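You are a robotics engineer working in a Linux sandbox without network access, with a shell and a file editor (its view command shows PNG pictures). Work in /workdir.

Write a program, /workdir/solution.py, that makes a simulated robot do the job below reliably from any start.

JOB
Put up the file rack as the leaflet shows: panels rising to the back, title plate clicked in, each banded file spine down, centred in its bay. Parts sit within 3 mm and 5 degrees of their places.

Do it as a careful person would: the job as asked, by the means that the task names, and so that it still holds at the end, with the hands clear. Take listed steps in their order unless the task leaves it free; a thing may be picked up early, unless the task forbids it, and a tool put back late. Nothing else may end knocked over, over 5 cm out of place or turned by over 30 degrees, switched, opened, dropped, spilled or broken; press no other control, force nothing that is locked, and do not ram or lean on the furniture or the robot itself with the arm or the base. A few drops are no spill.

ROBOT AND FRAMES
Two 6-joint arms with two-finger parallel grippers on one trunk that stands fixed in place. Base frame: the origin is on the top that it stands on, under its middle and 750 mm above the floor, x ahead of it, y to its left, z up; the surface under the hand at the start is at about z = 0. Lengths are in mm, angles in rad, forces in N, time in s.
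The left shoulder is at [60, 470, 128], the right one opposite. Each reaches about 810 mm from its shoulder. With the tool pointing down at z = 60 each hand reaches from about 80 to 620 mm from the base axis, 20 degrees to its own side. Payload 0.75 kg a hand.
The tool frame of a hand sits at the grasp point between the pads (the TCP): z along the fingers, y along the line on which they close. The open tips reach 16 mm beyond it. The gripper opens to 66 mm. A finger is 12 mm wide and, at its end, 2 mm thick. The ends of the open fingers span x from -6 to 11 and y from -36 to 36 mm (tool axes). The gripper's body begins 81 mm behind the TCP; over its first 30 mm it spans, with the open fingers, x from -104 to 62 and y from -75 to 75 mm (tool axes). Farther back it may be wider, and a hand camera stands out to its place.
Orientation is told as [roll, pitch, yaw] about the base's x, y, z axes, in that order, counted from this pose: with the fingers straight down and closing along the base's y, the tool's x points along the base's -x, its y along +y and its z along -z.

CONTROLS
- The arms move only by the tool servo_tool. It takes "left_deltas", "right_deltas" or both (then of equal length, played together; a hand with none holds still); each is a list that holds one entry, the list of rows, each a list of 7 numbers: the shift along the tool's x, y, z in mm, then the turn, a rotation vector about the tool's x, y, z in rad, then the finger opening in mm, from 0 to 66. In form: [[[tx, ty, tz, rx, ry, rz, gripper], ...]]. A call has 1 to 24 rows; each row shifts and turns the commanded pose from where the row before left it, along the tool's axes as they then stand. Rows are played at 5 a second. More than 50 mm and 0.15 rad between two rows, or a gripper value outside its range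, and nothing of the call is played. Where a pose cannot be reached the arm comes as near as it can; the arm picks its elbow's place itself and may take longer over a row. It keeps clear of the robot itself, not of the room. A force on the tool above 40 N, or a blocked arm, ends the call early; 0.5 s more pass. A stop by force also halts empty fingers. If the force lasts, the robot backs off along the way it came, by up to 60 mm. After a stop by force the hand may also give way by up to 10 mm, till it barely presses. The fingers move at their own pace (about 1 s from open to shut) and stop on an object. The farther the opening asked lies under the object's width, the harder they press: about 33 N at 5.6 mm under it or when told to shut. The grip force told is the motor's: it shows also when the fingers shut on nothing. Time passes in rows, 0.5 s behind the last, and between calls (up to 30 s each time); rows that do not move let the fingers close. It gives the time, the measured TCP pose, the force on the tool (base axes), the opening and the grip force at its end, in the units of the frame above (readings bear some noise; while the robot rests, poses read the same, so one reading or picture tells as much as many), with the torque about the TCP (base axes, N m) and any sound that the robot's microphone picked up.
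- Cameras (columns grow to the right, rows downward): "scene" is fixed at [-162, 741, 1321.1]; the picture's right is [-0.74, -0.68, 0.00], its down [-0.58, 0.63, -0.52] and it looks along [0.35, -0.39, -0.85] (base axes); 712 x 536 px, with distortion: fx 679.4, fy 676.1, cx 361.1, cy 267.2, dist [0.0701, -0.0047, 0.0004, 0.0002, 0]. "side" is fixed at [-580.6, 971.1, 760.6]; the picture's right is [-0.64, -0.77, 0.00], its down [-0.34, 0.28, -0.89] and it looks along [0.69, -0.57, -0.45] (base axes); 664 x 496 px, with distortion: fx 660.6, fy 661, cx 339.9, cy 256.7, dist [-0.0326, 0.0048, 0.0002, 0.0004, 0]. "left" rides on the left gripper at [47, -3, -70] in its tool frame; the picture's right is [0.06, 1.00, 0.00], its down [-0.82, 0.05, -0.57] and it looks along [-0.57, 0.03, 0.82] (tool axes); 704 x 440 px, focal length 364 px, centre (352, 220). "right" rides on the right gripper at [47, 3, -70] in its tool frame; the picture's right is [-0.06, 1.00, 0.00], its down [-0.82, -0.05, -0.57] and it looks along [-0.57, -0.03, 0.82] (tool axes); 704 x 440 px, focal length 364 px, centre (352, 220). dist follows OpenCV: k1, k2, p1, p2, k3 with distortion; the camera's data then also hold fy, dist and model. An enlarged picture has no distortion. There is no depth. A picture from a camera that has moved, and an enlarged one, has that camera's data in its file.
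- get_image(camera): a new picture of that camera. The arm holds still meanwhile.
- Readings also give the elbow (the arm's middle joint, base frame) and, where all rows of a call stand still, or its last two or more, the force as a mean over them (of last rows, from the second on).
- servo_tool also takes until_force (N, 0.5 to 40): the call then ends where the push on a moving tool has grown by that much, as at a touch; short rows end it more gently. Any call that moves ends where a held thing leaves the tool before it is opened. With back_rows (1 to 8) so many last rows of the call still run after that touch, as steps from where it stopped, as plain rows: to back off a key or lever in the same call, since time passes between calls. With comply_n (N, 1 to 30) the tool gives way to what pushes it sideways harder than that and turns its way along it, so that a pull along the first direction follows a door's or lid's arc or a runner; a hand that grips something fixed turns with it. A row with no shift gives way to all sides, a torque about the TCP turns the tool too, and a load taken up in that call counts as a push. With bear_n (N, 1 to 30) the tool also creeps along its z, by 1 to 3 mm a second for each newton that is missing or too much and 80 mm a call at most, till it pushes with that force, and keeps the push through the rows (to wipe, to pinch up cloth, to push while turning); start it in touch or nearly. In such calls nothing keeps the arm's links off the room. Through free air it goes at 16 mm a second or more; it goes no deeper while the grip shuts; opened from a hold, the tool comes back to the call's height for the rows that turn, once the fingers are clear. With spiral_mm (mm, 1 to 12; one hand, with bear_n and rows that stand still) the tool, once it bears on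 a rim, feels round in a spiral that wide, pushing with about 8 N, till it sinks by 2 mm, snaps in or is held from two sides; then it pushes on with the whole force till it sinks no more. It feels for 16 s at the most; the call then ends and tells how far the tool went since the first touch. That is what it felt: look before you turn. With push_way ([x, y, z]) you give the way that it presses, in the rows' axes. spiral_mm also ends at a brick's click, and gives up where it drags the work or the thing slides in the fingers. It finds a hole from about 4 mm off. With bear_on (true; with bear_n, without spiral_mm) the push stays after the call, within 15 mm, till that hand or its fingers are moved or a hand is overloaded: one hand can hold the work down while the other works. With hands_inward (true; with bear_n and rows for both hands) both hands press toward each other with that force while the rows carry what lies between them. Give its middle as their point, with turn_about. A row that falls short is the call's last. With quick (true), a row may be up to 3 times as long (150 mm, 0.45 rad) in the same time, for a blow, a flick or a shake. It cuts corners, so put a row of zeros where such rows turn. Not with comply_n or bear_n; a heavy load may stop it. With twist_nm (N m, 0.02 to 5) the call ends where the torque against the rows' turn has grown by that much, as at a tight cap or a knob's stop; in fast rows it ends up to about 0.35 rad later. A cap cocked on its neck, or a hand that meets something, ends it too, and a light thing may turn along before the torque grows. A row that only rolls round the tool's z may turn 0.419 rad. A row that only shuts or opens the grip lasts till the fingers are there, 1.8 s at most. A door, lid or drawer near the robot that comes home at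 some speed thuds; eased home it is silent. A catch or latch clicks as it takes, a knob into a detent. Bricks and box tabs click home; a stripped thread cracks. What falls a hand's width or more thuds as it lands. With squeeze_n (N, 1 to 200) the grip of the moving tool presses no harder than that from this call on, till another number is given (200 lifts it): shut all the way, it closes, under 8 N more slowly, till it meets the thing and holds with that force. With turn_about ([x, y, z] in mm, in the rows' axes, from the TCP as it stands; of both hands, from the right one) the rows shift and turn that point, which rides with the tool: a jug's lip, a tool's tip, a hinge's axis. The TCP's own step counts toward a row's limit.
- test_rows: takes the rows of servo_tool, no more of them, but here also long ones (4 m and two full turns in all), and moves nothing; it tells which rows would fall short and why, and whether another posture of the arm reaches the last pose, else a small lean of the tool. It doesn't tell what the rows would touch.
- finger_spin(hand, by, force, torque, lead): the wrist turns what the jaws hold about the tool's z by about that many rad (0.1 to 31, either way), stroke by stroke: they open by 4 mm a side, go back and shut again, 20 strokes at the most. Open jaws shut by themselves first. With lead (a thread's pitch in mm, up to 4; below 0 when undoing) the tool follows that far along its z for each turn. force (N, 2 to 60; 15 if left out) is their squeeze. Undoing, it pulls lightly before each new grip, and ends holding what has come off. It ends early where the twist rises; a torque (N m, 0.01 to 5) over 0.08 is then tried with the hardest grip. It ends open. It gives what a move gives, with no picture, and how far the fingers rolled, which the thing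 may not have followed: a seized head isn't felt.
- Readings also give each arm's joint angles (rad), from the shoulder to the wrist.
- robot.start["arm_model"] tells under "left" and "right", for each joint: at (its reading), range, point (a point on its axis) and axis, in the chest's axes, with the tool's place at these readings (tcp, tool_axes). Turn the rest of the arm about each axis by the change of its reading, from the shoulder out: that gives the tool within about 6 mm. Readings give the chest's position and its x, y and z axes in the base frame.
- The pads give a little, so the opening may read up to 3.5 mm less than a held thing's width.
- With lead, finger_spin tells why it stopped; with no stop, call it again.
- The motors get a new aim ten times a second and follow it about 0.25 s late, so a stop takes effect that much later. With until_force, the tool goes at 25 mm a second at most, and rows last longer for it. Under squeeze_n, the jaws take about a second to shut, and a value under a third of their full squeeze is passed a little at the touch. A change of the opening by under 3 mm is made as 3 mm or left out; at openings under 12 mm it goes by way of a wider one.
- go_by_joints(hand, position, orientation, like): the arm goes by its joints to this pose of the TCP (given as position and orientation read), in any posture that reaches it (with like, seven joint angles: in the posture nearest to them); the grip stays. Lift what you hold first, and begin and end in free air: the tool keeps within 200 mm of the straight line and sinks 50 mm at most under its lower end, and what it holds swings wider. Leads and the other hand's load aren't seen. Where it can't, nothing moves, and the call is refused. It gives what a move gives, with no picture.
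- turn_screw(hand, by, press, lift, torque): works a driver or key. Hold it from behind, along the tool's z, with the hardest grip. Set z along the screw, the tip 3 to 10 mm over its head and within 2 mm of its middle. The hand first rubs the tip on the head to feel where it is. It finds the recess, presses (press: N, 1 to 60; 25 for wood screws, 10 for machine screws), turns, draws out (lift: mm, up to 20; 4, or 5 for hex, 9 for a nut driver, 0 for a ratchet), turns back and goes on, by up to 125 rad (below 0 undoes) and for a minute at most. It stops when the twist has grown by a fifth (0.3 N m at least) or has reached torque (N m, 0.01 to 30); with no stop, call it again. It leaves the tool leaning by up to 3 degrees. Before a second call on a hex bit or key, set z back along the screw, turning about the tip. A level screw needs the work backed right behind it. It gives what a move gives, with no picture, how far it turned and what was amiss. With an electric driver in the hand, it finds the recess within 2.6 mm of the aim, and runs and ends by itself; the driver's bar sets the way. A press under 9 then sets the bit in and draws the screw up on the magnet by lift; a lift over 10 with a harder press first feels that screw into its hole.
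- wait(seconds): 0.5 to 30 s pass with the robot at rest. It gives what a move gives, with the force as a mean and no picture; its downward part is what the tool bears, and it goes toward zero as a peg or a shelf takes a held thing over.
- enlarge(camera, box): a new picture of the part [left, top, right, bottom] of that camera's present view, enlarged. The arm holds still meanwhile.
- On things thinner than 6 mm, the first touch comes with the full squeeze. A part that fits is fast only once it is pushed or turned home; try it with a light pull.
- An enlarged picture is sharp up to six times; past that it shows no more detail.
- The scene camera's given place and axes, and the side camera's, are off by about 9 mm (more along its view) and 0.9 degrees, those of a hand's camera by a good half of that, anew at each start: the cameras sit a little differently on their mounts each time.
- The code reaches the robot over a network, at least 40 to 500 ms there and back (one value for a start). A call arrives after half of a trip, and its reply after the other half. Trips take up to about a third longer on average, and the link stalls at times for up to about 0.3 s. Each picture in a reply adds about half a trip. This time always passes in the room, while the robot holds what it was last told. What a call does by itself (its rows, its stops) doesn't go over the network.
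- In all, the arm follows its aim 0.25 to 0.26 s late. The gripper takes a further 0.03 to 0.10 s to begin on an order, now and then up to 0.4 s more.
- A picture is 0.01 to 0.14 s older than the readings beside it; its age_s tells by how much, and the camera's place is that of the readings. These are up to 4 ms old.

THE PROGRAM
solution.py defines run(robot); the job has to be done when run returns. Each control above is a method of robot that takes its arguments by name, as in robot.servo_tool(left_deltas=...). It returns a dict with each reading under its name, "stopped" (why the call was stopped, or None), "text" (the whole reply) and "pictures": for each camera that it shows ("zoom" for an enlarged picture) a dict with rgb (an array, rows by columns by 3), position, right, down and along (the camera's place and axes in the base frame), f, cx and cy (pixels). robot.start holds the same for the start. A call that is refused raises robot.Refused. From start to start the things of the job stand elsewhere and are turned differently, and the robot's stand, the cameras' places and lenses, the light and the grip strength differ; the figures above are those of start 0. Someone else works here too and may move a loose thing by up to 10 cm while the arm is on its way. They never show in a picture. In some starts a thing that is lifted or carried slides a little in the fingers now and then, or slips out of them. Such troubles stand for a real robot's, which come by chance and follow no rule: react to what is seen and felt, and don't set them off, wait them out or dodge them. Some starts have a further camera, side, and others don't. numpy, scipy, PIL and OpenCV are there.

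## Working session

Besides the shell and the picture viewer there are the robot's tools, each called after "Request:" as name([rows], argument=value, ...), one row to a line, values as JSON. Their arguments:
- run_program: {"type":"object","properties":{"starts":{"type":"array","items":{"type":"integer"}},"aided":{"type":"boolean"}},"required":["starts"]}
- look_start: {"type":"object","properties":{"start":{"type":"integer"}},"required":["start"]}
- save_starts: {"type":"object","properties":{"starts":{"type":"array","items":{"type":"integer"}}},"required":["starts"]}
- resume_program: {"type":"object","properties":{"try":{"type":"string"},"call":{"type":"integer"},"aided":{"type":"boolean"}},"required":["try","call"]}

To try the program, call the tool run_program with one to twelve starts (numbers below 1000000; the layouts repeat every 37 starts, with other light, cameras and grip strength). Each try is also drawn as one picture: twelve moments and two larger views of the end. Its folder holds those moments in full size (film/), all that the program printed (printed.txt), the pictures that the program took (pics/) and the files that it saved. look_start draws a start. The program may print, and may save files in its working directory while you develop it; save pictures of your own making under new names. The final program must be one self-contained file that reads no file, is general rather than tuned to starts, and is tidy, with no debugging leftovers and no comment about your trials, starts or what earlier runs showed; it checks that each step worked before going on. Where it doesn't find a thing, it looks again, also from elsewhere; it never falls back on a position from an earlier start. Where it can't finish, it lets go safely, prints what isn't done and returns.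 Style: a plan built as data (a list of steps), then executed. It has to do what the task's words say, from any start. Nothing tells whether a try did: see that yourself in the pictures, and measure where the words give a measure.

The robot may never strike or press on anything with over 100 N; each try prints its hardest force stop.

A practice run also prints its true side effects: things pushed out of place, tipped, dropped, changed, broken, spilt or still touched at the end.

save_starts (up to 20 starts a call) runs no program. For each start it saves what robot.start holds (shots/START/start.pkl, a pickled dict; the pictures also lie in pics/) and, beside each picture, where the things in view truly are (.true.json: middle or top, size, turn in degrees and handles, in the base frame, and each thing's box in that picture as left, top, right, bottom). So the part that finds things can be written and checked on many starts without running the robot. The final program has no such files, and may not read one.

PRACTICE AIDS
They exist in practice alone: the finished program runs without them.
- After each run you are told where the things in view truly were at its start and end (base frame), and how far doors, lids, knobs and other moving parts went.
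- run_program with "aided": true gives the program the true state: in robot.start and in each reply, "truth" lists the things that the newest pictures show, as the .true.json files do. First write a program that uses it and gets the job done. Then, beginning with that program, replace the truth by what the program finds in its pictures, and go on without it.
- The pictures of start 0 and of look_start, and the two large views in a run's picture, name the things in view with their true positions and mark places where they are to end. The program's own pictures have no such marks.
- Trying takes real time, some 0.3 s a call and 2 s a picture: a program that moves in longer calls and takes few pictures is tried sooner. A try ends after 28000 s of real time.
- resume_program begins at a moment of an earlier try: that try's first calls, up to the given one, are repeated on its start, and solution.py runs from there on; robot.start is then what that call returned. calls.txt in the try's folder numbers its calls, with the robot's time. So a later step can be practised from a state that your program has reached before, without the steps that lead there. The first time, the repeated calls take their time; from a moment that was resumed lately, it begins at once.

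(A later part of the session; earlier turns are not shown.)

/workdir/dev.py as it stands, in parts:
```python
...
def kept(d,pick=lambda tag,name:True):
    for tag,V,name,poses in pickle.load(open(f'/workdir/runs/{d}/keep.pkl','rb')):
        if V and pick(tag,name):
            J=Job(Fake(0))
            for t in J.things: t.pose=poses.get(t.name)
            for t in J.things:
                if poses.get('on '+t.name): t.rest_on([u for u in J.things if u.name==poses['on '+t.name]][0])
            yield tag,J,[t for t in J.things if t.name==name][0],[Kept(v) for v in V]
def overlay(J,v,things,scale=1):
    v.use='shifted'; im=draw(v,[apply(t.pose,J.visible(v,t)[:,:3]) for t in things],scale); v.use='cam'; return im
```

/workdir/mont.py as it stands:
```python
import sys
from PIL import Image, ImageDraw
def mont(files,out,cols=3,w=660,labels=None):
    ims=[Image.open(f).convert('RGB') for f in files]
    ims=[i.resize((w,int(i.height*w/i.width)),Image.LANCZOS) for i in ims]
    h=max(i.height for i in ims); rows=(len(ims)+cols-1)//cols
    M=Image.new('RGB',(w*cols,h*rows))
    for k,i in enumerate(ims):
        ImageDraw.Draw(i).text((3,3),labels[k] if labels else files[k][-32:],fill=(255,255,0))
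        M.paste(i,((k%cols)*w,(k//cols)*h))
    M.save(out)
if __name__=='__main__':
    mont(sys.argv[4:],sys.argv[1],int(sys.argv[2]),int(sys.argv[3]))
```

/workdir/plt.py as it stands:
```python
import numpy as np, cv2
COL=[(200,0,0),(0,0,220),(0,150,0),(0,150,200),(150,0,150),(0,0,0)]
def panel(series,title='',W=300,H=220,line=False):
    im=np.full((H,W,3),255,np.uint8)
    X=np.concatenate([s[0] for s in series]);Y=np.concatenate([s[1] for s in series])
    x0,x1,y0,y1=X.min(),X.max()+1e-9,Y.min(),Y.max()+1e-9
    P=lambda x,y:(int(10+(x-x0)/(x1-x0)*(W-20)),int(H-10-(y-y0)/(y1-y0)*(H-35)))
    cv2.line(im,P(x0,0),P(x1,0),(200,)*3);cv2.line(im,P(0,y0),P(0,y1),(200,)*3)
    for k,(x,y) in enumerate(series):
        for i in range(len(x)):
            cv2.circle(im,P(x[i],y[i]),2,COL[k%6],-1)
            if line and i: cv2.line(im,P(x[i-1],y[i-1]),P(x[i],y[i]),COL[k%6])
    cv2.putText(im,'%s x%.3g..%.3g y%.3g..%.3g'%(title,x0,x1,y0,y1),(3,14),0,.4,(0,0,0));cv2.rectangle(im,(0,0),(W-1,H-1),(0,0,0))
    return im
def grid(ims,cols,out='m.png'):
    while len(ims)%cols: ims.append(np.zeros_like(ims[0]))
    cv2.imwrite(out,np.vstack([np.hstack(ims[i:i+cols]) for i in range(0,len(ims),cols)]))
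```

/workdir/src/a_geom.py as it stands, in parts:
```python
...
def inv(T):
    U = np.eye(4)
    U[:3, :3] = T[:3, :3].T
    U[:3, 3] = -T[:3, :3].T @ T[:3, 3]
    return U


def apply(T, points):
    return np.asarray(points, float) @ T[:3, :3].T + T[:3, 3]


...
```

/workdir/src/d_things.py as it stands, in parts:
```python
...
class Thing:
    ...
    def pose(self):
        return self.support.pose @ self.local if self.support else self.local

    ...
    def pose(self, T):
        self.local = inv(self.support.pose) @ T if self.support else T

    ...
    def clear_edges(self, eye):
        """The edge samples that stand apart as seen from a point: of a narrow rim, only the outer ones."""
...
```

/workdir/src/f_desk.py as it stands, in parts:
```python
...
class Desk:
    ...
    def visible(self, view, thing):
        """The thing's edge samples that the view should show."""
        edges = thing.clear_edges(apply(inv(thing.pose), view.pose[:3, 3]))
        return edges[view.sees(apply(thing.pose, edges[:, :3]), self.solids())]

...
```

Request:
run_program(starts=[1,3,5,11,18,20,26,32], aided=true)

```text
start 1: the program did not end by itself; ended at 81 s after 31 calls; force stops 0; side effects: none; picture: runs/022_start1/film.png
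truly, at the start (base frame, mm): slotted rack base middle [320.0, 110.0, 14.0], turned -90.0 degrees; lowest rack panel middle [345.0, 386.0, 50.0], turned -90.0 degrees; low rack panel middle [345.0, 518.0, 60.0], turned -90.0 degrees; medium rack panel middle [345.0, 342.0, 70.0], turned -90.0 degrees; tall rack panel middle [345.0, 474.0, 80.0], turned -90.0 degrees; tallest rack panel middle [345.0, 436.0, 90.0], turned -90.0 degrees; blue banded file middle [351.0, -200.0, 126.0], turned -101.0 degrees; orange banded file middle [371.0, -94.0, 126.0], turned -101.0 degrees; purple banded file middle [341.0, -253.0, 126.0], turned -101.0 degrees; yellow banded file middle [361.0, -147.0, 126.0], turned -101.0 degrees; title plate middle [220.0, 430.0, 25.0], turned -90.0 degrees; dusting cloth middle [333.0, -518.0, 83.0], its own corners [[461.0, -501.0, 75.0], [450.0, -487.0, 80.0], [452.0, -484.0, 86.0], [452.0, -510.0, 91.0]], 27% lying open; panel holder middle [315.0, 430.0, 10.0], turned -90.0 degrees; black-spined folder cover middle [411.0, -542.0, 63.0], turned to -0.0 degrees (shut 0.0, open 182.0); sky-blue folder cover middle [433.0, -541.0, 71.0], turned to -0.0 degrees (shut 0.0, open 182.0); sky-blue folder middle [439.0, -528.0, 68.0], turned -98.0 degrees
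truly, at the end (base frame, mm): slotted rack base middle [320.0, 110.0, 14.0], turned -90.0 degrees; lowest rack panel middle [345.0, 386.0, 50.0], turned -90.0 degrees; low rack panel middle [345.0, 518.0, 60.0], turned -90.0 degrees; medium rack panel middle [345.0, 342.0, 70.0], turned -90.0 degrees; tall rack panel middle [345.0, 474.0, 80.0], turned -90.0 degrees; tallest rack panel middle [345.0, 436.0, 90.0], turned -90.0 degrees; blue banded file middle [351.0, -200.0, 126.0], turned -101.0 degrees; orange banded file middle [371.0, -94.0, 126.0], turned -101.0 degrees; purple banded file middle [341.0, -253.0, 126.0], turned -101.0 degrees; yellow banded file middle [361.0, -147.0, 126.0], turned -101.0 degrees; title plate middle [220.0, 430.0, 25.0], turned -90.0 degrees; panel holder middle [315.0, 430.0, 10.0], turned -90.0 degrees; dusting cloth middle [333.0, -518.0, 83.0], its own corners [[461.0, -501.0, 75.0], [450.0, -487.0, 80.0], [452.0, -484.0, 86.0], [452.0, -510.0, 91.0]], 27% lying open; file rack leaflet middle [554.0, 380.0, 133.0], turned -90.0 degrees; folder stand middle [356.0, -173.0, 25.0], turned -101.0 degrees; index card middle [360.0, 670.0, 1.0], turned -87.0 degrees
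truly, parts that move: black-spined folder cover turns from 0 (shut) to 182 (open) degrees: -0 at the start, -0 to -0 on the way, -0 at the end; sky-blue folder cover turns from 0 (shut) to 182 (open) degrees: -0 at the start, -0 to -0 on the way, -0 at the end
get_bearings 0 0.0 0
  cal [1.   0.99 0.98 0.98 0.97 0.99 1.   0.98 0.98 0.94] [ 0.3  -0.11 -0.03 -1.59  0.64  0.41] [ 1.42 -0.1   0.23 -4.1  -0.71 -2.01]
  cal base err [-2.4 -3.2]
find_files 30 37.7 10

start 3: the program ran to its end; ended at 149 s after 66 calls; force stops 0; side effects: rack panel4 is still touched; picture: runs/022_start3/film.png
truly, at the start (base frame, mm): slotted rack base middle [317.0, 197.0, 14.0], turned -91.0 degrees; lowest rack panel middle [345.0, 486.0, 50.0], turned -90.0 degrees; low rack panel middle [345.0, 618.0, 60.0], turned -90.0 degrees; medium rack panel middle [345.0, 442.0, 70.0], turned -90.0 degrees; tall rack panel middle [345.0, 574.0, 80.0], turned -90.0 degrees; tallest rack panel middle [345.0, 536.0, 90.0], turned -90.0 degrees; blue banded file middle [362.0, -175.0, 126.0], turned -91.0 degrees; orange banded file middle [363.0, -67.0, 126.0], turned -91.0 degrees; purple banded file middle [361.0, -229.0, 126.0], turned -91.0 degrees; yellow banded file middle [362.0, -121.0, 126.0], turned -91.0 degrees; title plate middle [220.0, 530.0, 25.0], turned -90.0 degrees; dusting cloth middle [333.0, -418.0, 83.0], its own corners [[461.0, -401.0, 75.0], [450.0, -387.0, 80.0], [452.0, -384.0, 86.0], [452.0, -410.0, 91.0]], 27% lying open; black-spined folder cover middle [411.0, -442.0, 63.0], turned to -0.0 degrees (shut 0.0, open 182.0); sky-blue folder cover middle [433.0, -441.0, 71.0], turned to -0.0 degrees (shut 0.0, open 182.0); video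 adapter box flap middle [319.0, -672.0, 118.0], turned to 0.0 degrees (shut 0.0, open 165.0); sky-blue folder middle [439.0, -428.0, 68.0], turned -98.0 degrees
truly, at the end (base frame, mm): slotted rack base middle [317.0, 197.0, 14.0], turned -91.0 degrees; lowest rack panel middle [345.0, 486.0, 50.0], turned -90.0 degrees; low rack panel middle [345.0, 618.0, 60.0], turned -90.0 degrees; medium rack panel middle [345.0, 442.0, 70.0], turned -90.0 degrees; tall rack panel middle [345.0, 574.0, 80.0], turned -90.0 degrees; tallest rack panel middle [419.0, 193.0, 131.0], turned 179.0 degrees; blue banded file middle [362.0, -175.0, 126.0], turned -91.0 degrees; orange banded file middle [363.0, -67.0, 126.0], turned -91.0 degrees; purple banded file middle [361.0, -229.0, 126.0], turned -91.0 degrees; yellow banded file middle [362.0, -121.0, 126.0], turned -91.0 degrees; title plate middle [220.0, 530.0, 25.0], turned -90.0 degrees; document envelope middle [694.0, 167.0, 186.0], turned -88.0 degrees; file rack leaflet middle [554.0, 480.0, 133.0], turned -90.0 degrees; document envelope middle [718.0, 167.0, 181.0], turned -88.0 degrees; magazine file middle [734.0, 168.0, 193.0], turned -88.0 degrees; document envelope middle [743.0, 168.0, 183.0], turned -88.0 degrees
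truly, parts that move: black-spined folder cover turns from 0 (shut) to 182 (open) degrees: -0 at the start, -0 to -0 on the way, -0 at the end; sky-blue folder cover turns from 0 (shut) to 182 (open) degrees: -0 at the start, -0 to -0 on the way, -0 at the end; video adapter box flap turns from 0 (shut) to 165 (open) degrees: 0 at the start, 0 to 0 on the way, 0 at the end; stationery drawer slides from 0 (shut) to 270 (open) mm: 0 at the start, 0 to 0 on the way, 0 at the end
get_bearings 0 0.0 0
  cal [0.99 0.95 0.99 0.96 0.91 0.97 0.95 0.96 0.97 0.99] [ 0.77  0.12 -0.61  0.25  0.53 -1.56] [-0.2   0.06 -0.3   0.85 -1.57  1.45]
  cal base err [5.6 3. ]
find_files 25 33.0 10
  files (2, 0, 3, 1) [0.01 0.14 0.03 0.14] [0.   0.72 0.61 0.75 0.76]
  found yellow err [ 0.  -1.1 -0.6] t0
  found purple err [-0.8  1.3 -0.6] t0
  found orange err [ 0.7 -0.6 -0.3] t0
  found blue f err [-0.7 -1.  -0.3] t0
find_panels 35 33.0 17
  panels [0.49, 0.57, 0.47, 0.52, 0.59] [0.94 0.98 0.94 0.93 0.95]
  found 170 mm err [-6.2  1.   0.4] t4
  found 150 mm err [-6.6  1.8  0.3] t0
  found 130 mm err [-5.5  1.   0.4] t0
  found 110 mm err [-6.9  1.8  0.2] t0
  found 90 mm  err [-5.5  1.1  0.2] t0
find_title 43 95.9 20
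  found title  sh 0.00/0.92 err [-5.9 -0.9 -0.1] t0
fence 47 109.9 24
make_room 47 109.9 24
put_panel 47 109.9 24
  hover 170 mm sh 0.00/1.00 err [-6.6  1.2  0.4] t4
  watch 170 mm sh 0.94/0.00 err [-0.6  4.2  0. ] t4 fault [-1.6   1.37 38.  ] [-0.16 -3.5   0.15]
the 170 mm panel or the base is not where it should be

start 5: the program ran to its end; ended at 145 s after 64 calls; force stops 0; side effects: rack panel4 is still touched; picture: runs/022_start5/film.png
truly, at the start (base frame, mm): slotted rack base middle [320.0, 210.0, 14.0], turned -91.0 degrees; lowest rack panel middle [345.0, 486.0, 50.0], turned -90.0 degrees; low rack panel middle [345.0, 618.0, 60.0], turned -90.0 degrees; medium rack panel middle [345.0, 442.0, 70.0], turned -90.0 degrees; tall rack panel middle [345.0, 574.0, 80.0], turned -90.0 degrees; tallest rack panel middle [345.0, 536.0, 90.0], turned -90.0 degrees; blue banded file middle [336.0, -176.0, 126.0], turned -95.0 degrees; orange banded file middle [346.0, -68.0, 126.0], turned -95.0 degrees; purple banded file middle [332.0, -230.0, 126.0], turned -95.0 degrees; yellow banded file middle [341.0, -122.0, 126.0], turned -95.0 degrees; title plate middle [220.0, 530.0, 25.0], turned -90.0 degrees; dusting cloth middle [333.0, -418.0, 83.0], its own corners [[461.0, -401.0, 75.0], [450.0, -387.0, 80.0], [452.0, -384.0, 86.0], [452.0, -410.0, 91.0]], 27% lying open; black-spined folder cover middle [411.0, -442.0, 63.0], turned to -0.0 degrees (shut 0.0, open 182.0); sky-blue folder cover middle [433.0, -441.0, 71.0], turned to -0.0 degrees (shut 0.0, open 182.0); video adapter box flap middle [319.0, -672.0, 118.0], turned to 0.0 degrees (shut 0.0, open 165.0); sky-blue folder middle [439.0, -428.0, 68.0], turned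 -98.0 degrees
truly, at the end (base frame, mm): slotted rack base middle [320.0, 210.0, 14.0], turned -91.0 degrees; lowest rack panel middle [345.0, 486.0, 50.0], turned -90.0 degrees; low rack panel middle [345.0, 618.0, 60.0], turned -90.0 degrees; medium rack panel middle [345.0, 442.0, 70.0], turned -90.0 degrees; tall rack panel middle [345.0, 574.0, 80.0], turned -90.0 degrees; tallest rack panel middle [420.0, 209.0, 131.0], turned 179.0 degrees; blue banded file middle [336.0, -176.0, 126.0], turned -95.0 degrees; orange banded file middle [346.0, -68.0, 126.0], turned -95.0 degrees; purple banded file middle [332.0, -230.0, 126.0], turned -95.0 degrees; yellow banded file middle [341.0, -122.0, 126.0], turned -95.0 degrees; title plate middle [220.0, 530.0, 25.0], turned -90.0 degrees; file rack leaflet middle [556.0, 469.0, 133.0], turned -89.0 degrees; document envelope middle [694.0, 167.0, 186.0], turned -88.0 degrees; document envelope middle [718.0, 167.0, 181.0], turned -88.0 degrees; magazine file middle [734.0, 168.0, 193.0], turned -88.0 degrees; document envelope middle [743.0, 168.0, 183.0], turned -88.0 degrees
truly, parts that move: black-spined folder cover turns from 0 (shut) to 182 (open) degrees: -0 at the start, -0 to -0 on the way, -0 at the end; sky-blue folder cover turns from 0 (shut) to 182 (open) degrees: -0 at the start, -0 to -0 on the way, -0 at the end; video adapter box flap turns from 0 (shut) to 165 (open) degrees: 0 at the start, 0 to 0 on the way, 0 at the end; stationery drawer slides from 0 (shut) to 270 (open) mm: 0 at the start, 0 to 0 on the way, 0 at the end
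get_bearings 0 0.0 0
  cal [0.99 0.91 1.   1.   0.98 0.98 0.98 0.98 0.99 0.97] [-0.86  0.06 -0.32  0.72 -1.68 -2.44] [-0.19  0.13 -0.18 -1.49  1.17 -0.5 ]
  cal base err [ 3.4 -2.8]
find_files 26 33.1 16
  files (2, 0, 3, 1) [0.03 0.17 0.02 0.1 ] [0.   0.85 0.78 0.83 0.81]
  found yellow err [-4.4 -0.6 -0.5] t0
  found purple err [-4.9 -0.5 -0.5] t0
  found orange err [-3.6 -1.  -0.3] t0
  found blue f err [-4.5 -0.6 -0.2] t0
find_panels 36 33.1 19
  panels [0.52, 0.59, 0.48, 0.54, 0.6] [0.89 0.94 0.93 0.9  0.94]
  found 170 mm err [3.5 0.8 0.2] t4
  found 150 mm err [3.7 1.3 0.3] t0
  found 130 mm err [ 2.8  1.  -0.4] t0
  found 110 mm err [ 4.4  1.6 -0. ] t0
  found 90 mm  err [ 3.4  1.1 -0.6] t0
find_title 44 97.8 22
  found title  sh 0.00/0.94 err [2.5 3.1 0.1] t0
fence 48 112.0 26
make_room 48 112.0 26
put_panel 48 112.0 26
  hover 170 mm sh 0.00/1.00 err [4.  0.2 0.1] t4
  watch 170 mm sh 0.88/0.00 err [-0.2  0.8  0.5] t3 fault [-2.16 -0.21 38.47] [-0.08 -3.56 -0.21]
the 170 mm panel or the base is not where it should be

start 11: the program ran to its end; ended at 87 s after 45 calls; force stops 0; side effects: none; picture: runs/022_start11/film.png
truly, at the start (base frame, mm): slotted rack base middle [320.0, 10.0, 14.0], turned -90.0 degrees; lowest rack panel middle [345.0, 286.0, 50.0], turned -90.0 degrees; low rack panel middle [345.0, 418.0, 60.0], turned -90.0 degrees; medium rack panel middle [345.0, 242.0, 70.0], turned -90.0 degrees; tall rack panel middle [345.0, 374.0, 80.0], turned -90.0 degrees; tallest rack panel middle [345.0, 336.0, 90.0], turned -90.0 degrees; blue banded file middle [416.0, -311.0, 126.0], turned -71.0 degrees; orange banded file middle [381.0, -209.0, 126.0], turned -71.0 degrees; purple banded file middle [434.0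, -362.0, 126.0], turned -71.0 degrees; yellow banded file middle [399.0, -260.0, 126.0], turned -71.0 degrees; title plate middle [220.0, 330.0, 25.0], turned -90.0 degrees; panel holder middle [315.0, 330.0, 10.0], turned -90.0 degrees; file rack leaflet middle [558.0, 298.0, 133.0], turned -89.0 degrees; folder stand middle [408.0, -286.0, 25.0], turned -71.0 degrees; document envelope middle [694.0, -34.0, 186.0], turned -88.0 degrees; document envelope middle [718.0, -33.0, 181.0], turned -88.0 degrees
truly, at the end (base frame, mm): slotted rack base middle [320.0, 10.0, 14.0], turned -90.0 degrees; lowest rack panel middle [345.0, 286.0, 50.0], turned -90.0 degrees; low rack panel middle [345.0, 418.0, 60.0], turned -90.0 degrees; medium rack panel middle [345.0, 242.0, 70.0], turned -90.0 degrees; tall rack panel middle [345.0, 374.0, 80.0], turned -90.0 degrees; tallest rack panel middle [345.0, 336.0, 90.0], turned -90.0 degrees; blue banded file middle [416.0, -311.0, 126.0], turned -71.0 degrees; orange banded file middle [381.0, -209.0, 126.0], turned -71.0 degrees; purple banded file middle [434.0, -362.0, 126.0], turned -71.0 degrees; yellow banded file middle [399.0, -260.0, 126.0], turned -71.0 degrees; title plate middle [220.0, 330.0, 25.0], turned -90.0 degrees; panel holder middle [315.0, 330.0, 10.0], turned -90.0 degrees; dusting cloth middle [333.0, -618.0, 83.0], its own corners [[461.0, -602.0, 75.0], [450.0, -587.0, 80.0], [452.0, -584.0, 86.0], [451.0, -610.0, 91.0]], 27% lying open; index card middle [360.0, 570.0, 1.0], turned -87.0 degrees; rubber stamp middle [460.0, 580.0, 39.0], turned -85.0 degrees; black-spined folder middle [416.0, -629.0, 54.0], turned -98.0 degrees
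truly, parts that move: black-spined folder cover turns from 0 (shut) to 182 (open) degrees: -0 at the start, -0 to -0 on the way, -0 at the end
get_bearings 0 0.0 0
  cal [0.99 0.99 0.99 0.99 0.96 0.98 0.98 0.98 0.99 0.95] [ 0.12 -0.1   0.16  0.2   0.16  1.87] [-0.06 -0.57  0.42  0.49 -0.55 -4.  ]
  cal base err [-0.2  1.2]
find_files 27 34.6 13
  files (2, 0, 3, 1) [0.1  0.06 0.01 0.14] [0.   0.78 0.8  0.85 0.83]
  found yellow err [-2.5  0.2 -0.3] t0
  found purple err [-1.5  0.4 -0.4] t0
  found orange err [-1.7 -0.1 -0.5] t0
  found blue f err [-1.9  0.1 -0.3] t0
find_panels 37 34.6 16
the five panels are not to be told apart

start 18: the program ran to its end; ended at 173 s after 81 calls; force stops 0; side effects: rack panel4 is still touched; picture: runs/022_start18/film.png
truly, at the start (base frame, mm): slotted rack base middle [320.0, 10.0, 14.0], turned -90.0 degrees; lowest rack panel middle [345.0, 286.0, 50.0], turned -90.0 degrees; low rack panel middle [345.0, 418.0, 60.0], turned -90.0 degrees; medium rack panel middle [345.0, 242.0, 70.0], turned -90.0 degrees; tall rack panel middle [345.0, 374.0, 80.0], turned -90.0 degrees; tallest rack panel middle [345.0, 336.0, 90.0], turned -90.0 degrees; blue banded file middle [338.0, -299.0, 126.0], turned -90.0 degrees; orange banded file middle [338.0, -191.0, 126.0], turned -90.0 degrees; purple banded file middle [338.0, -353.0, 126.0], turned -90.0 degrees; yellow banded file middle [338.0, -245.0, 126.0], turned -90.0 degrees; title plate middle [220.0, 330.0, 25.0], turned -90.0 degrees; panel holder middle [315.0, 330.0, 10.0], turned -90.0 degrees; file rack leaflet middle [554.0, 280.0, 133.0], turned -90.0 degrees; folder stand middle [338.0, -272.0, 25.0], turned -90.0 degrees; document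 envelope middle [694.0, -34.0, 186.0], turned -88.0 degrees; document envelope middle [718.0, -33.0, 181.0], turned -88.0 degrees
truly, at the end (base frame, mm): slotted rack base middle [317.0, 40.0, 14.0], turned -91.0 degrees; lowest rack panel middle [345.0, 286.0, 50.0], turned -90.0 degrees; low rack panel middle [345.0, 418.0, 60.0], turned -90.0 degrees; medium rack panel middle [345.0, 242.0, 70.0], turned -90.0 degrees; tall rack panel middle [345.0, 374.0, 80.0], turned -90.0 degrees; tallest rack panel middle [419.0, 43.0, 130.0], turned 179.0 degrees; blue banded file middle [338.0, -299.0, 126.0], turned -90.0 degrees; orange banded file middle [338.0, -191.0, 126.0], turned -90.0 degrees; purple banded file middle [338.0, -353.0, 126.0], turned -90.0 degrees; yellow banded file middle [338.0, -245.0, 126.0], turned -90.0 degrees; title plate middle [220.0, 330.0, 25.0], turned -90.0 degrees; file rack leaflet middle [554.0, 280.0, 133.0], turned -90.0 degrees; document envelope middle [694.0, -34.0, 186.0], turned -88.0 degrees; document envelope middle [718.0, -33.0, 181.0], turned -88.0 degrees; panel holder middle [315.0, 330.0, 10.0], turned -90.0 degrees; magazine file middle [734.0, -32.0, 193.0], turned -88.0 degrees
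truly, parts that move: black-spined folder cover turns from 0 (shut) to 182 (open) degrees: -0 at the start, -0 to -0 on the way, -0 at the end; stationery drawer slides from 0 (shut) to 270 (open) mm: 0 at the start, 0 to 0 on the way, 0 at the end
get_bearings 0 0.0 0
  cal [0.95 0.96 0.99 0.99 0.96 0.96 0.89 0.99 1.   0.98] [0.28 0.04 0.06 0.37 0.91 1.57] [-0.65 -0.41  0.1   3.31 -0.73  5.42]
  cal base err [0.5 2.7]
find_files 27 35.3 9
  files (2, 0, 3, 1) [0.02 0.13 0.01 0.06] [0.   0.77 0.72 0.76 0.69]
  found yellow err [-1.3 -0.4 -0.9] t0
  found purple err [-0.1  1.  -0.3] t0
  found orange err [-0.7  0.6 -0.4] t0
  found blue f err [-0.5  0.7 -0.1] t0
find_panels 37 35.3 18
  panels [0.51, 0.55, 0.45, 0.51, 0.57] [0.96 0.94 0.96 0.92 0.97]
  found 170 mm err [-1.4 -0.3  0. ] t4
  found 150 mm err [-1.6  0.3  0.1] t0
  found 130 mm err [-1.1 -0.4 -0.4] t0
  found 110 mm err [-1.9  0.5 -0.1] t0
  found 90 mm  err [-1.1 -0.2 -0.5] t0
find_title 45 93.4 21
  found title  sh 0.00/0.90 err [-2.6 -0.5  0.2] t0
fence 49 108.8 26
make_room 49 108.8 26
  room base sh 0.90/0.90 err [1.  2.6]
    room 31.080865297457905 [-0.84 -0.56  0.87]
    room 32.9 [-3.47 32.23 -1.3 ]
put_panel 67 140.9 27
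  hover 170 mm sh 0.00/1.00 err [-1.9 -1.2 -0.1] t4
  watch 170 mm sh 0.93/0.00 err [-0.8 -2.7  0.1] t4 fault [-1.05  1.19 37.05] [-0.02 -3.55 -0.07]
the 170 mm panel or the base is not where it should be

start 20: the program ran to its end; ended at 98 s after 47 calls; force stops 0; side effects: none; picture: runs/022_start20/film.png
truly, at the start (base frame, mm): slotted rack base middle [320.0, 210.0, 14.0], turned -90.0 degrees; lowest rack panel middle [345.0, 486.0, 50.0], turned -90.0 degrees; low rack panel middle [345.0, 618.0, 60.0], turned -90.0 degrees; medium rack panel middle [345.0, 442.0, 70.0], turned -90.0 degrees; tall rack panel middle [345.0, 574.0, 80.0], turned -90.0 degrees; tallest rack panel middle [345.0, 536.0, 90.0], turned -90.0 degrees; blue banded file middle [374.0, -99.0, 126.0], turned -85.0 degrees; orange banded file middle [365.0, 9.0, 126.0], turned -85.0 degrees; purple banded file middle [379.0, -153.0, 126.0], turned -85.0 degrees; yellow banded file middle [370.0, -45.0, 126.0], turned -85.0 degrees; title plate middle [220.0, 530.0, 25.0], turned -90.0 degrees; dusting cloth middle [333.0, -418.0, 83.0], its own corners [[461.0, -401.0, 75.0], [450.0, -387.0, 80.0], [452.0, -384.0, 86.0], [452.0, -410.0, 91.0]], 27% lying open; black-spined folder cover middle [411.0, -442.0, 63.0], turned to -0.0 degrees (shut 0.0, open 182.0); sky-blue folder cover middle [433.0, -441.0, 71.0], turned to -0.0 degrees (shut 0.0, open 182.0); video adapter box flap middle [319.0, -672.0, 118.0], turned to 0.0 degrees (shut 0.0, open 165.0); sky-blue folder middle [439.0, -428.0, 68.0], turned -98.0 degrees
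truly, at the end (base frame, mm): slotted rack base middle [320.0, 210.0, 14.0], turned -90.0 degrees; lowest rack panel middle [345.0, 486.0, 50.0], turned -90.0 degrees; low rack panel middle [345.0, 618.0, 60.0], turned -90.0 degrees; medium rack panel middle [345.0, 442.0, 70.0], turned -90.0 degrees; tall rack panel middle [345.0, 574.0, 80.0], turned -90.0 degrees; tallest rack panel middle [345.0, 536.0, 90.0], turned -90.0 degrees; blue banded file middle [374.0, -99.0, 126.0], turned -85.0 degrees; orange banded file middle [365.0, 9.0, 126.0], turned -85.0 degrees; purple banded file middle [379.0, -153.0, 126.0], turned -85.0 degrees; yellow banded file middle [370.0, -45.0, 126.0], turned -85.0 degrees; title plate middle [220.0, 530.0, 25.0], turned -90.0 degrees; panel holder middle [315.0, 530.0, 10.0], turned -90.0 degrees; index card middle [360.0, 770.0, 1.0], turned -87.0 degrees; rubber stamp middle [460.0, 780.0, 39.0], turned -85.0 degrees; folder stand middle [372.0, -72.0, 25.0], turned -85.0 degrees; dusting cloth middle [333.0, -418.0, 83.0], its own corners [[461.0, -401.0, 75.0], [450.0, -387.0, 80.0], [452.0, -384.0, 86.0], [452.0, -410.0, 91.0]], 27% lying open
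truly, parts that move: black-spined folder cover turns from 0 (shut) to 182 (open) degrees: -0 at the start, -0 to -0 on the way, -0 at the end; sky-blue folder cover turns from 0 (shut) to 182 (open) degrees: -0 at the start, -0 to -0 on the way, -0 at the end; video adapter box flap turns from 0 (shut) to 165 (open) degrees: 0 at the start, 0 to 0 on the way, 0 at the end
get_bearings 0 0.0 0
  cal [0.96 0.97 0.96 0.98 0.97 0.98 0.99 0.94 0.99 0.98] [ 0.66  0.11 -0.48 -1.3  -0.39 -0.73] [-0.98 -0.03 -0.2   2.7  -0.59 -2.46]
  cal base err [5.3 0.4]
find_files 29 33.0 15
  files (2, 0, 3, 1) [0.01 0.04 0.01 0.09] [0.   0.79 0.82 0.81 0.89]
  found yellow err [-1.5 -1.7 -0.7] t0
  found purple err [-2.6 -0.1 -0.7] t0
  found orange err [ 0.1 -0.8  0. ] t0
  found blue f err [-1.4 -0.6 -0.1] t0
find_panels 39 33.0 18
the five panels are not to be told apart

start 26: the program ran to its end; ended at 206 s after 84 calls; force stops 0; side effects: rack panel4 is still touched; picture: runs/022_start26/film.png
truly, at the start (base frame, mm): slotted rack base middle [320.0, 10.0, 14.0], turned -90.0 degrees; lowest rack panel middle [345.0, 286.0, 50.0], turned -90.0 degrees; low rack panel middle [345.0, 418.0, 60.0], turned -90.0 degrees; medium rack panel middle [345.0, 242.0, 70.0], turned -90.0 degrees; tall rack panel middle [345.0, 374.0, 80.0], turned -90.0 degrees; tallest rack panel middle [345.0, 336.0, 90.0], turned -90.0 degrees; blue banded file middle [348.0, -342.0, 126.0], turned -112.0 degrees; orange banded file middle [388.0, -241.0, 126.0], turned -112.0 degrees; purple banded file middle [328.0, -392.0, 126.0], turned -112.0 degrees; yellow banded file middle [368.0, -291.0, 126.0], turned -112.0 degrees; title plate middle [220.0, 330.0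, 25.0], turned -90.0 degrees; panel holder middle [315.0, 330.0, 10.0], turned -90.0 degrees; file rack leaflet middle [556.0, 265.0, 133.0], turned -91.0 degrees; folder stand middle [358.0, -316.0, 25.0], turned -112.0 degrees; document envelope middle [694.0, -34.0, 186.0], turned -88.0 degrees
truly, at the end (base frame, mm): slotted rack base middle [315.0, 37.0, 14.0], turned -90.0 degrees; lowest rack panel middle [345.0, 286.0, 50.0], turned -90.0 degrees; low rack panel middle [345.0, 418.0, 60.0], turned -90.0 degrees; medium rack panel middle [345.0, 242.0, 70.0], turned -90.0 degrees; tall rack panel middle [345.0, 374.0, 80.0], turned -90.0 degrees; tallest rack panel middle [415.0, 38.0, 131.0], turned 180.0 degrees; blue banded file middle [348.0, -342.0, 126.0], turned -112.0 degrees; orange banded file middle [388.0, -241.0, 126.0], turned -112.0 degrees; purple banded file middle [328.0, -392.0, 126.0], turned -112.0 degrees; yellow banded file middle [368.0, -291.0, 126.0], turned -112.0 degrees; title plate middle [220.0, 330.0, 25.0], turned -90.0 degrees; file rack leaflet middle [556.0, 265.0, 133.0], turned -91.0 degrees; document envelope middle [694.0, -34.0, 186.0], turned -88.0 degrees; document envelope middle [718.0, -33.0, 181.0], turned -88.0 degrees; panel holder middle [315.0, 330.0, 10.0], turned -90.0 degrees; magazine file middle [734.0, -32.0, 193.0], turned -88.0 degrees
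truly, parts that move: black-spined folder cover turns from 0 (shut) to 182 (open) degrees: -0 at the start, -0 to -0 on the way, -0 at the end; stationery drawer slides from 0 (shut) to 270 (open) mm: 0 at the start, 0 to 0 on the way, 0 at the end
get_bearings 0 0.0 0
  cal [1.   0.95 0.98 0.97 0.95 0.97 0.97 0.99 0.99 0.98] [ 0.38 -0.19 -0.05 -2.19 -0.21 -2.11] [-0.16 -0.26  0.38 -0.61  1.05 -0.47]
  cal base err [-1. -3.]
find_files 27 40.5 14
  files (2, 0, 3, 1) [0.03 0.14 0.01 0.05] [0.   0.8  0.83 0.87 0.84]
  found yellow err [-3.3 -1.  -0.5] t0
  found purple err [-3.2  0.1 -0.3] t0
  found orange err [-2.5 -1.  -0.7] t0
  found blue f err [-3.5 -0.3 -0. ] t0
find_panels 37 40.5 17
  panels [0.47, 0.5, 0.44, 0.46, 0.58] [0.89 0.92 0.91 0.88 0.95]
  found 170 mm err [ 1.4 -0.4  0.1] t4
  found 150 mm err [1.6 0.1 0.2] t0
  found 130 mm err [ 0.7 -0.2  0.6] t0
  found 110 mm err [ 2.2  0.3 -0.4] t0
  found 90 mm  err [ 1.3 -0.2  0.1] t0
find_title 45 108.3 20
  found title  sh 0.00/0.95 err [ 2.1  0.  -0.2] t0
fence 49 123.9 24
make_room 49 123.9 24
  room base sh 0.89/0.89 err [ 0.3 -3.4]
    room 27.769708129935196 [-1.24 -0.44 -0.14]
    room 33.0 [-4.87 27.8  -0.92]
put_panel 69 165.4 25
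  hover 170 mm sh 0.00/1.00 err [ 0.7 -0.1  0.3] t4
  watch 170 mm sh 0.95/0.00 err [-0.3 -0.1  0.2] t4 fault [-1.68 -0.32 38.18] [-0.12 -3.88 -0.1 ]
the 170 mm panel or the base is not where it should be

start 32: the program ran to its end; ended at 110 s after 47 calls; force stops 0; side effects: none; picture: runs/022_start32/film.png
truly, at the start (base frame, mm): slotted rack base middle [319.0, 223.0, 14.0], turned -89.0 degrees; lowest rack panel middle [345.0, 486.0, 50.0], turned -90.0 degrees; low rack panel middle [345.0, 618.0, 60.0], turned -90.0 degrees; medium rack panel middle [345.0, 442.0, 70.0], turned -90.0 degrees; tall rack panel middle [345.0, 574.0, 80.0], turned -90.0 degrees; tallest rack panel middle [345.0, 536.0, 90.0], turned -90.0 degrees; blue banded file middle [407.0, -154.0, 126.0], turned -84.0 degrees; orange banded file middle [395.0, -46.0, 126.0], turned -84.0 degrees; purple banded file middle [412.0, -208.0, 126.0], turned -84.0 degrees; yellow banded file middle [401.0, -100.0, 126.0], turned -84.0 degrees; title plate middle [220.0, 530.0, 25.0], turned -90.0 degrees; dusting cloth middle [333.0, -418.0, 83.0], its own corners [[461.0, -401.0, 75.0], [450.0, -387.0, 80.0], [452.0, -384.0, 86.0], [452.0, -410.0, 91.0]], 27% lying open; black-spined folder cover middle [411.0, -442.0, 63.0], turned to -0.0 degrees (shut 0.0, open 182.0); sky-blue folder cover middle [433.0, -441.0, 71.0], turned to -0.0 degrees (shut 0.0, open 182.0); video adapter box flap middle [319.0, -672.0, 118.0], turned to 0.0 degrees (shut 0.0, open 165.0); sky-blue folder middle [439.0, -428.0, 68.0], turned -98.0 degrees
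truly, at the end (base frame, mm): slotted rack base middle [319.0, 223.0, 14.0], turned -89.0 degrees; lowest rack panel middle [345.0, 486.0, 50.0], turned -90.0 degrees; low rack panel middle [345.0, 618.0, 60.0], turned -90.0 degrees; medium rack panel middle [345.0, 442.0, 70.0], turned -90.0 degrees; tall rack panel middle [345.0, 574.0, 80.0], turned -90.0 degrees; tallest rack panel middle [345.0, 536.0, 90.0], turned -90.0 degrees; blue banded file middle [407.0, -154.0, 126.0], turned -84.0 degrees; orange banded file middle [395.0, -46.0, 126.0], turned -84.0 degrees; purple banded file middle [412.0, -208.0, 126.0], turned -84.0 degrees; yellow banded file middle [401.0, -100.0, 126.0], turned -84.0 degrees; title plate middle [220.0, 530.0, 25.0], turned -90.0 degrees; panel holder middle [315.0, 530.0, 10.0], turned -90.0 degrees; index card middle [360.0, 770.0, 1.0], turned -87.0 degrees; dusting cloth middle [333.0, -418.0, 83.0], its own corners [[461.0, -401.0, 75.0], [450.0, -387.0, 80.0], [452.0, -384.0, 86.0], [452.0, -410.0, 91.0]], 27% lying open; rubber stamp middle [460.0, 780.0, 39.0], turned -85.0 degrees; folder stand middle [404.0, -127.0, 25.0], turned -84.0 degrees
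truly, parts that move: black-spined folder cover turns from 0 (shut) to 182 (open) degrees: -0 at the start, -0 to -0 on the way, -0 at the end; sky-blue folder cover turns from 0 (shut) to 182 (open) degrees: -0 at the start, -0 to -0 on the way, -0 at the end; video adapter box flap turns from 0 (shut) to 165 (open) degrees: 0 at the start, 0 to 0 on the way, 0 at the end
get_bearings 0 0.0 0
  cal [0.96 0.99 0.98 0.99 0.98 0.99 0.99 1.   0.98 0.98] [-1.03  0.2  -0.2   4.2   0.03 -0.31] [ 0.96  0.19 -0.15 -0.27 -2.7   0.19]
  cal base err [1.3 4.8]
find_files 29 37.3 11
  files (2, 0, 3, 1) [0.02 0.06 0.01 0.19] [0.   0.82 0.81 0.87 0.84]
  found yellow err [ 3.9 -0.6 -0.5] t0
  found purple err [ 4.7  0.3 -0.5] t0
  found orange err [ 3.8 -0.3 -0.4] t0
  found blue f err [ 3.2  0.1 -0.4] t0
find_panels 39 37.3 18
the five panels are not to be told apart
```

```bash
cd /workdir; ls runs/022_start1 runs/022_start1/pics | head -40; tail -5 runs/022_start1/printed.txt; tail -4 runs/022_start1/calls.txt | cut -c1-400; cat > t8.py <<'EOF'
from dev import *
import sys
ims=[]
for tag,J,part,V in kept('022_start18',lambda t,n:t=='watch'):
    for v in V: ims.append(overlay(J,v,[J.base,part])); print(len(J.visible(v,part)),len(part.clear_edges(apply(inv(part.pose),v.pose[:3,3]))))
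grid(ims,2)
EOF
python t8.py
```

```text
runs/022_start1:
calls.txt
film
film.png
pics
printed.txt
solution.py

runs/022_start1/pics:
000_left.json
000_left.png
000_right.json
000_right.png
000_scene.json
000_scene.png
000_side.json
000_side.png
004_left.json
004_left.png
006_left.json
006_left.png
009_left.json
009_left.png
011_left.json
011_left.png
016_left.json
016_left.png
018_left.json
018_left.png
023_right.json
023_right.png
026_right.json
026_right.png
029_right.json
029_right.png
032_right.json
032_right.png
034_right.json
034_right.png
037_right.json
get_bearings 0 0.0 0
  cal [1.   0.99 0.98 0.98 0.97 0.99 1.   0.98 0.98 0.94] [ 0.3  -0.11 -0.03 -1.59  0.64  0.41] [ 1.42 -0.1   0.23 -4.1  -0.71 -2.01]
  cal base err [-2.4 -3.2]
find_files 30 37.7 10
28 70.4 s servo_tool
29 70.8 s get_image
30 76.5 s servo_tool
31 80.3 s servo_tool
0 101
0 101
```

View /workdir/m.png

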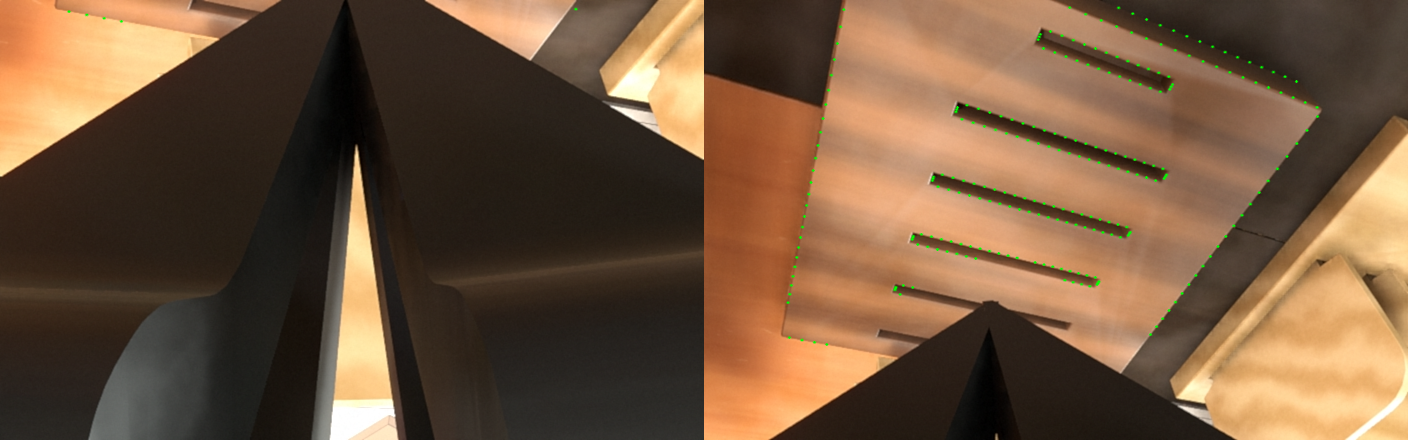

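```bash
cd /workdir && free -m; cat /sys/fs/cgroup/memory.max /sys/fs/cgroup/memory.peak /sys/fs/cgroup/memory.events 2>/dev/null; dmesg 2>/dev/null | tail -3; du -sh runs; df -h . | tail -1; ls runs/022_start11/pics/*left.png | tail -4; python mont.py m.png 4 440 $(for s in 11 20 32; do ls runs/022_start$s/pics/*left.png | tail -4; done)
```

```text
               total        used        free      shared  buff/cache   available
Mem:            3984         356        3444          13         403        3627
Swap:              0           0           0
974M	runs
/dev/vda        252G  2.6G   79G   4% /
runs/022_start11/pics/050_left.png
runs/022_start11/pics/052_left.png
runs/022_start11/pics/054_left.png
runs/022_start11/pics/057_left.png
```

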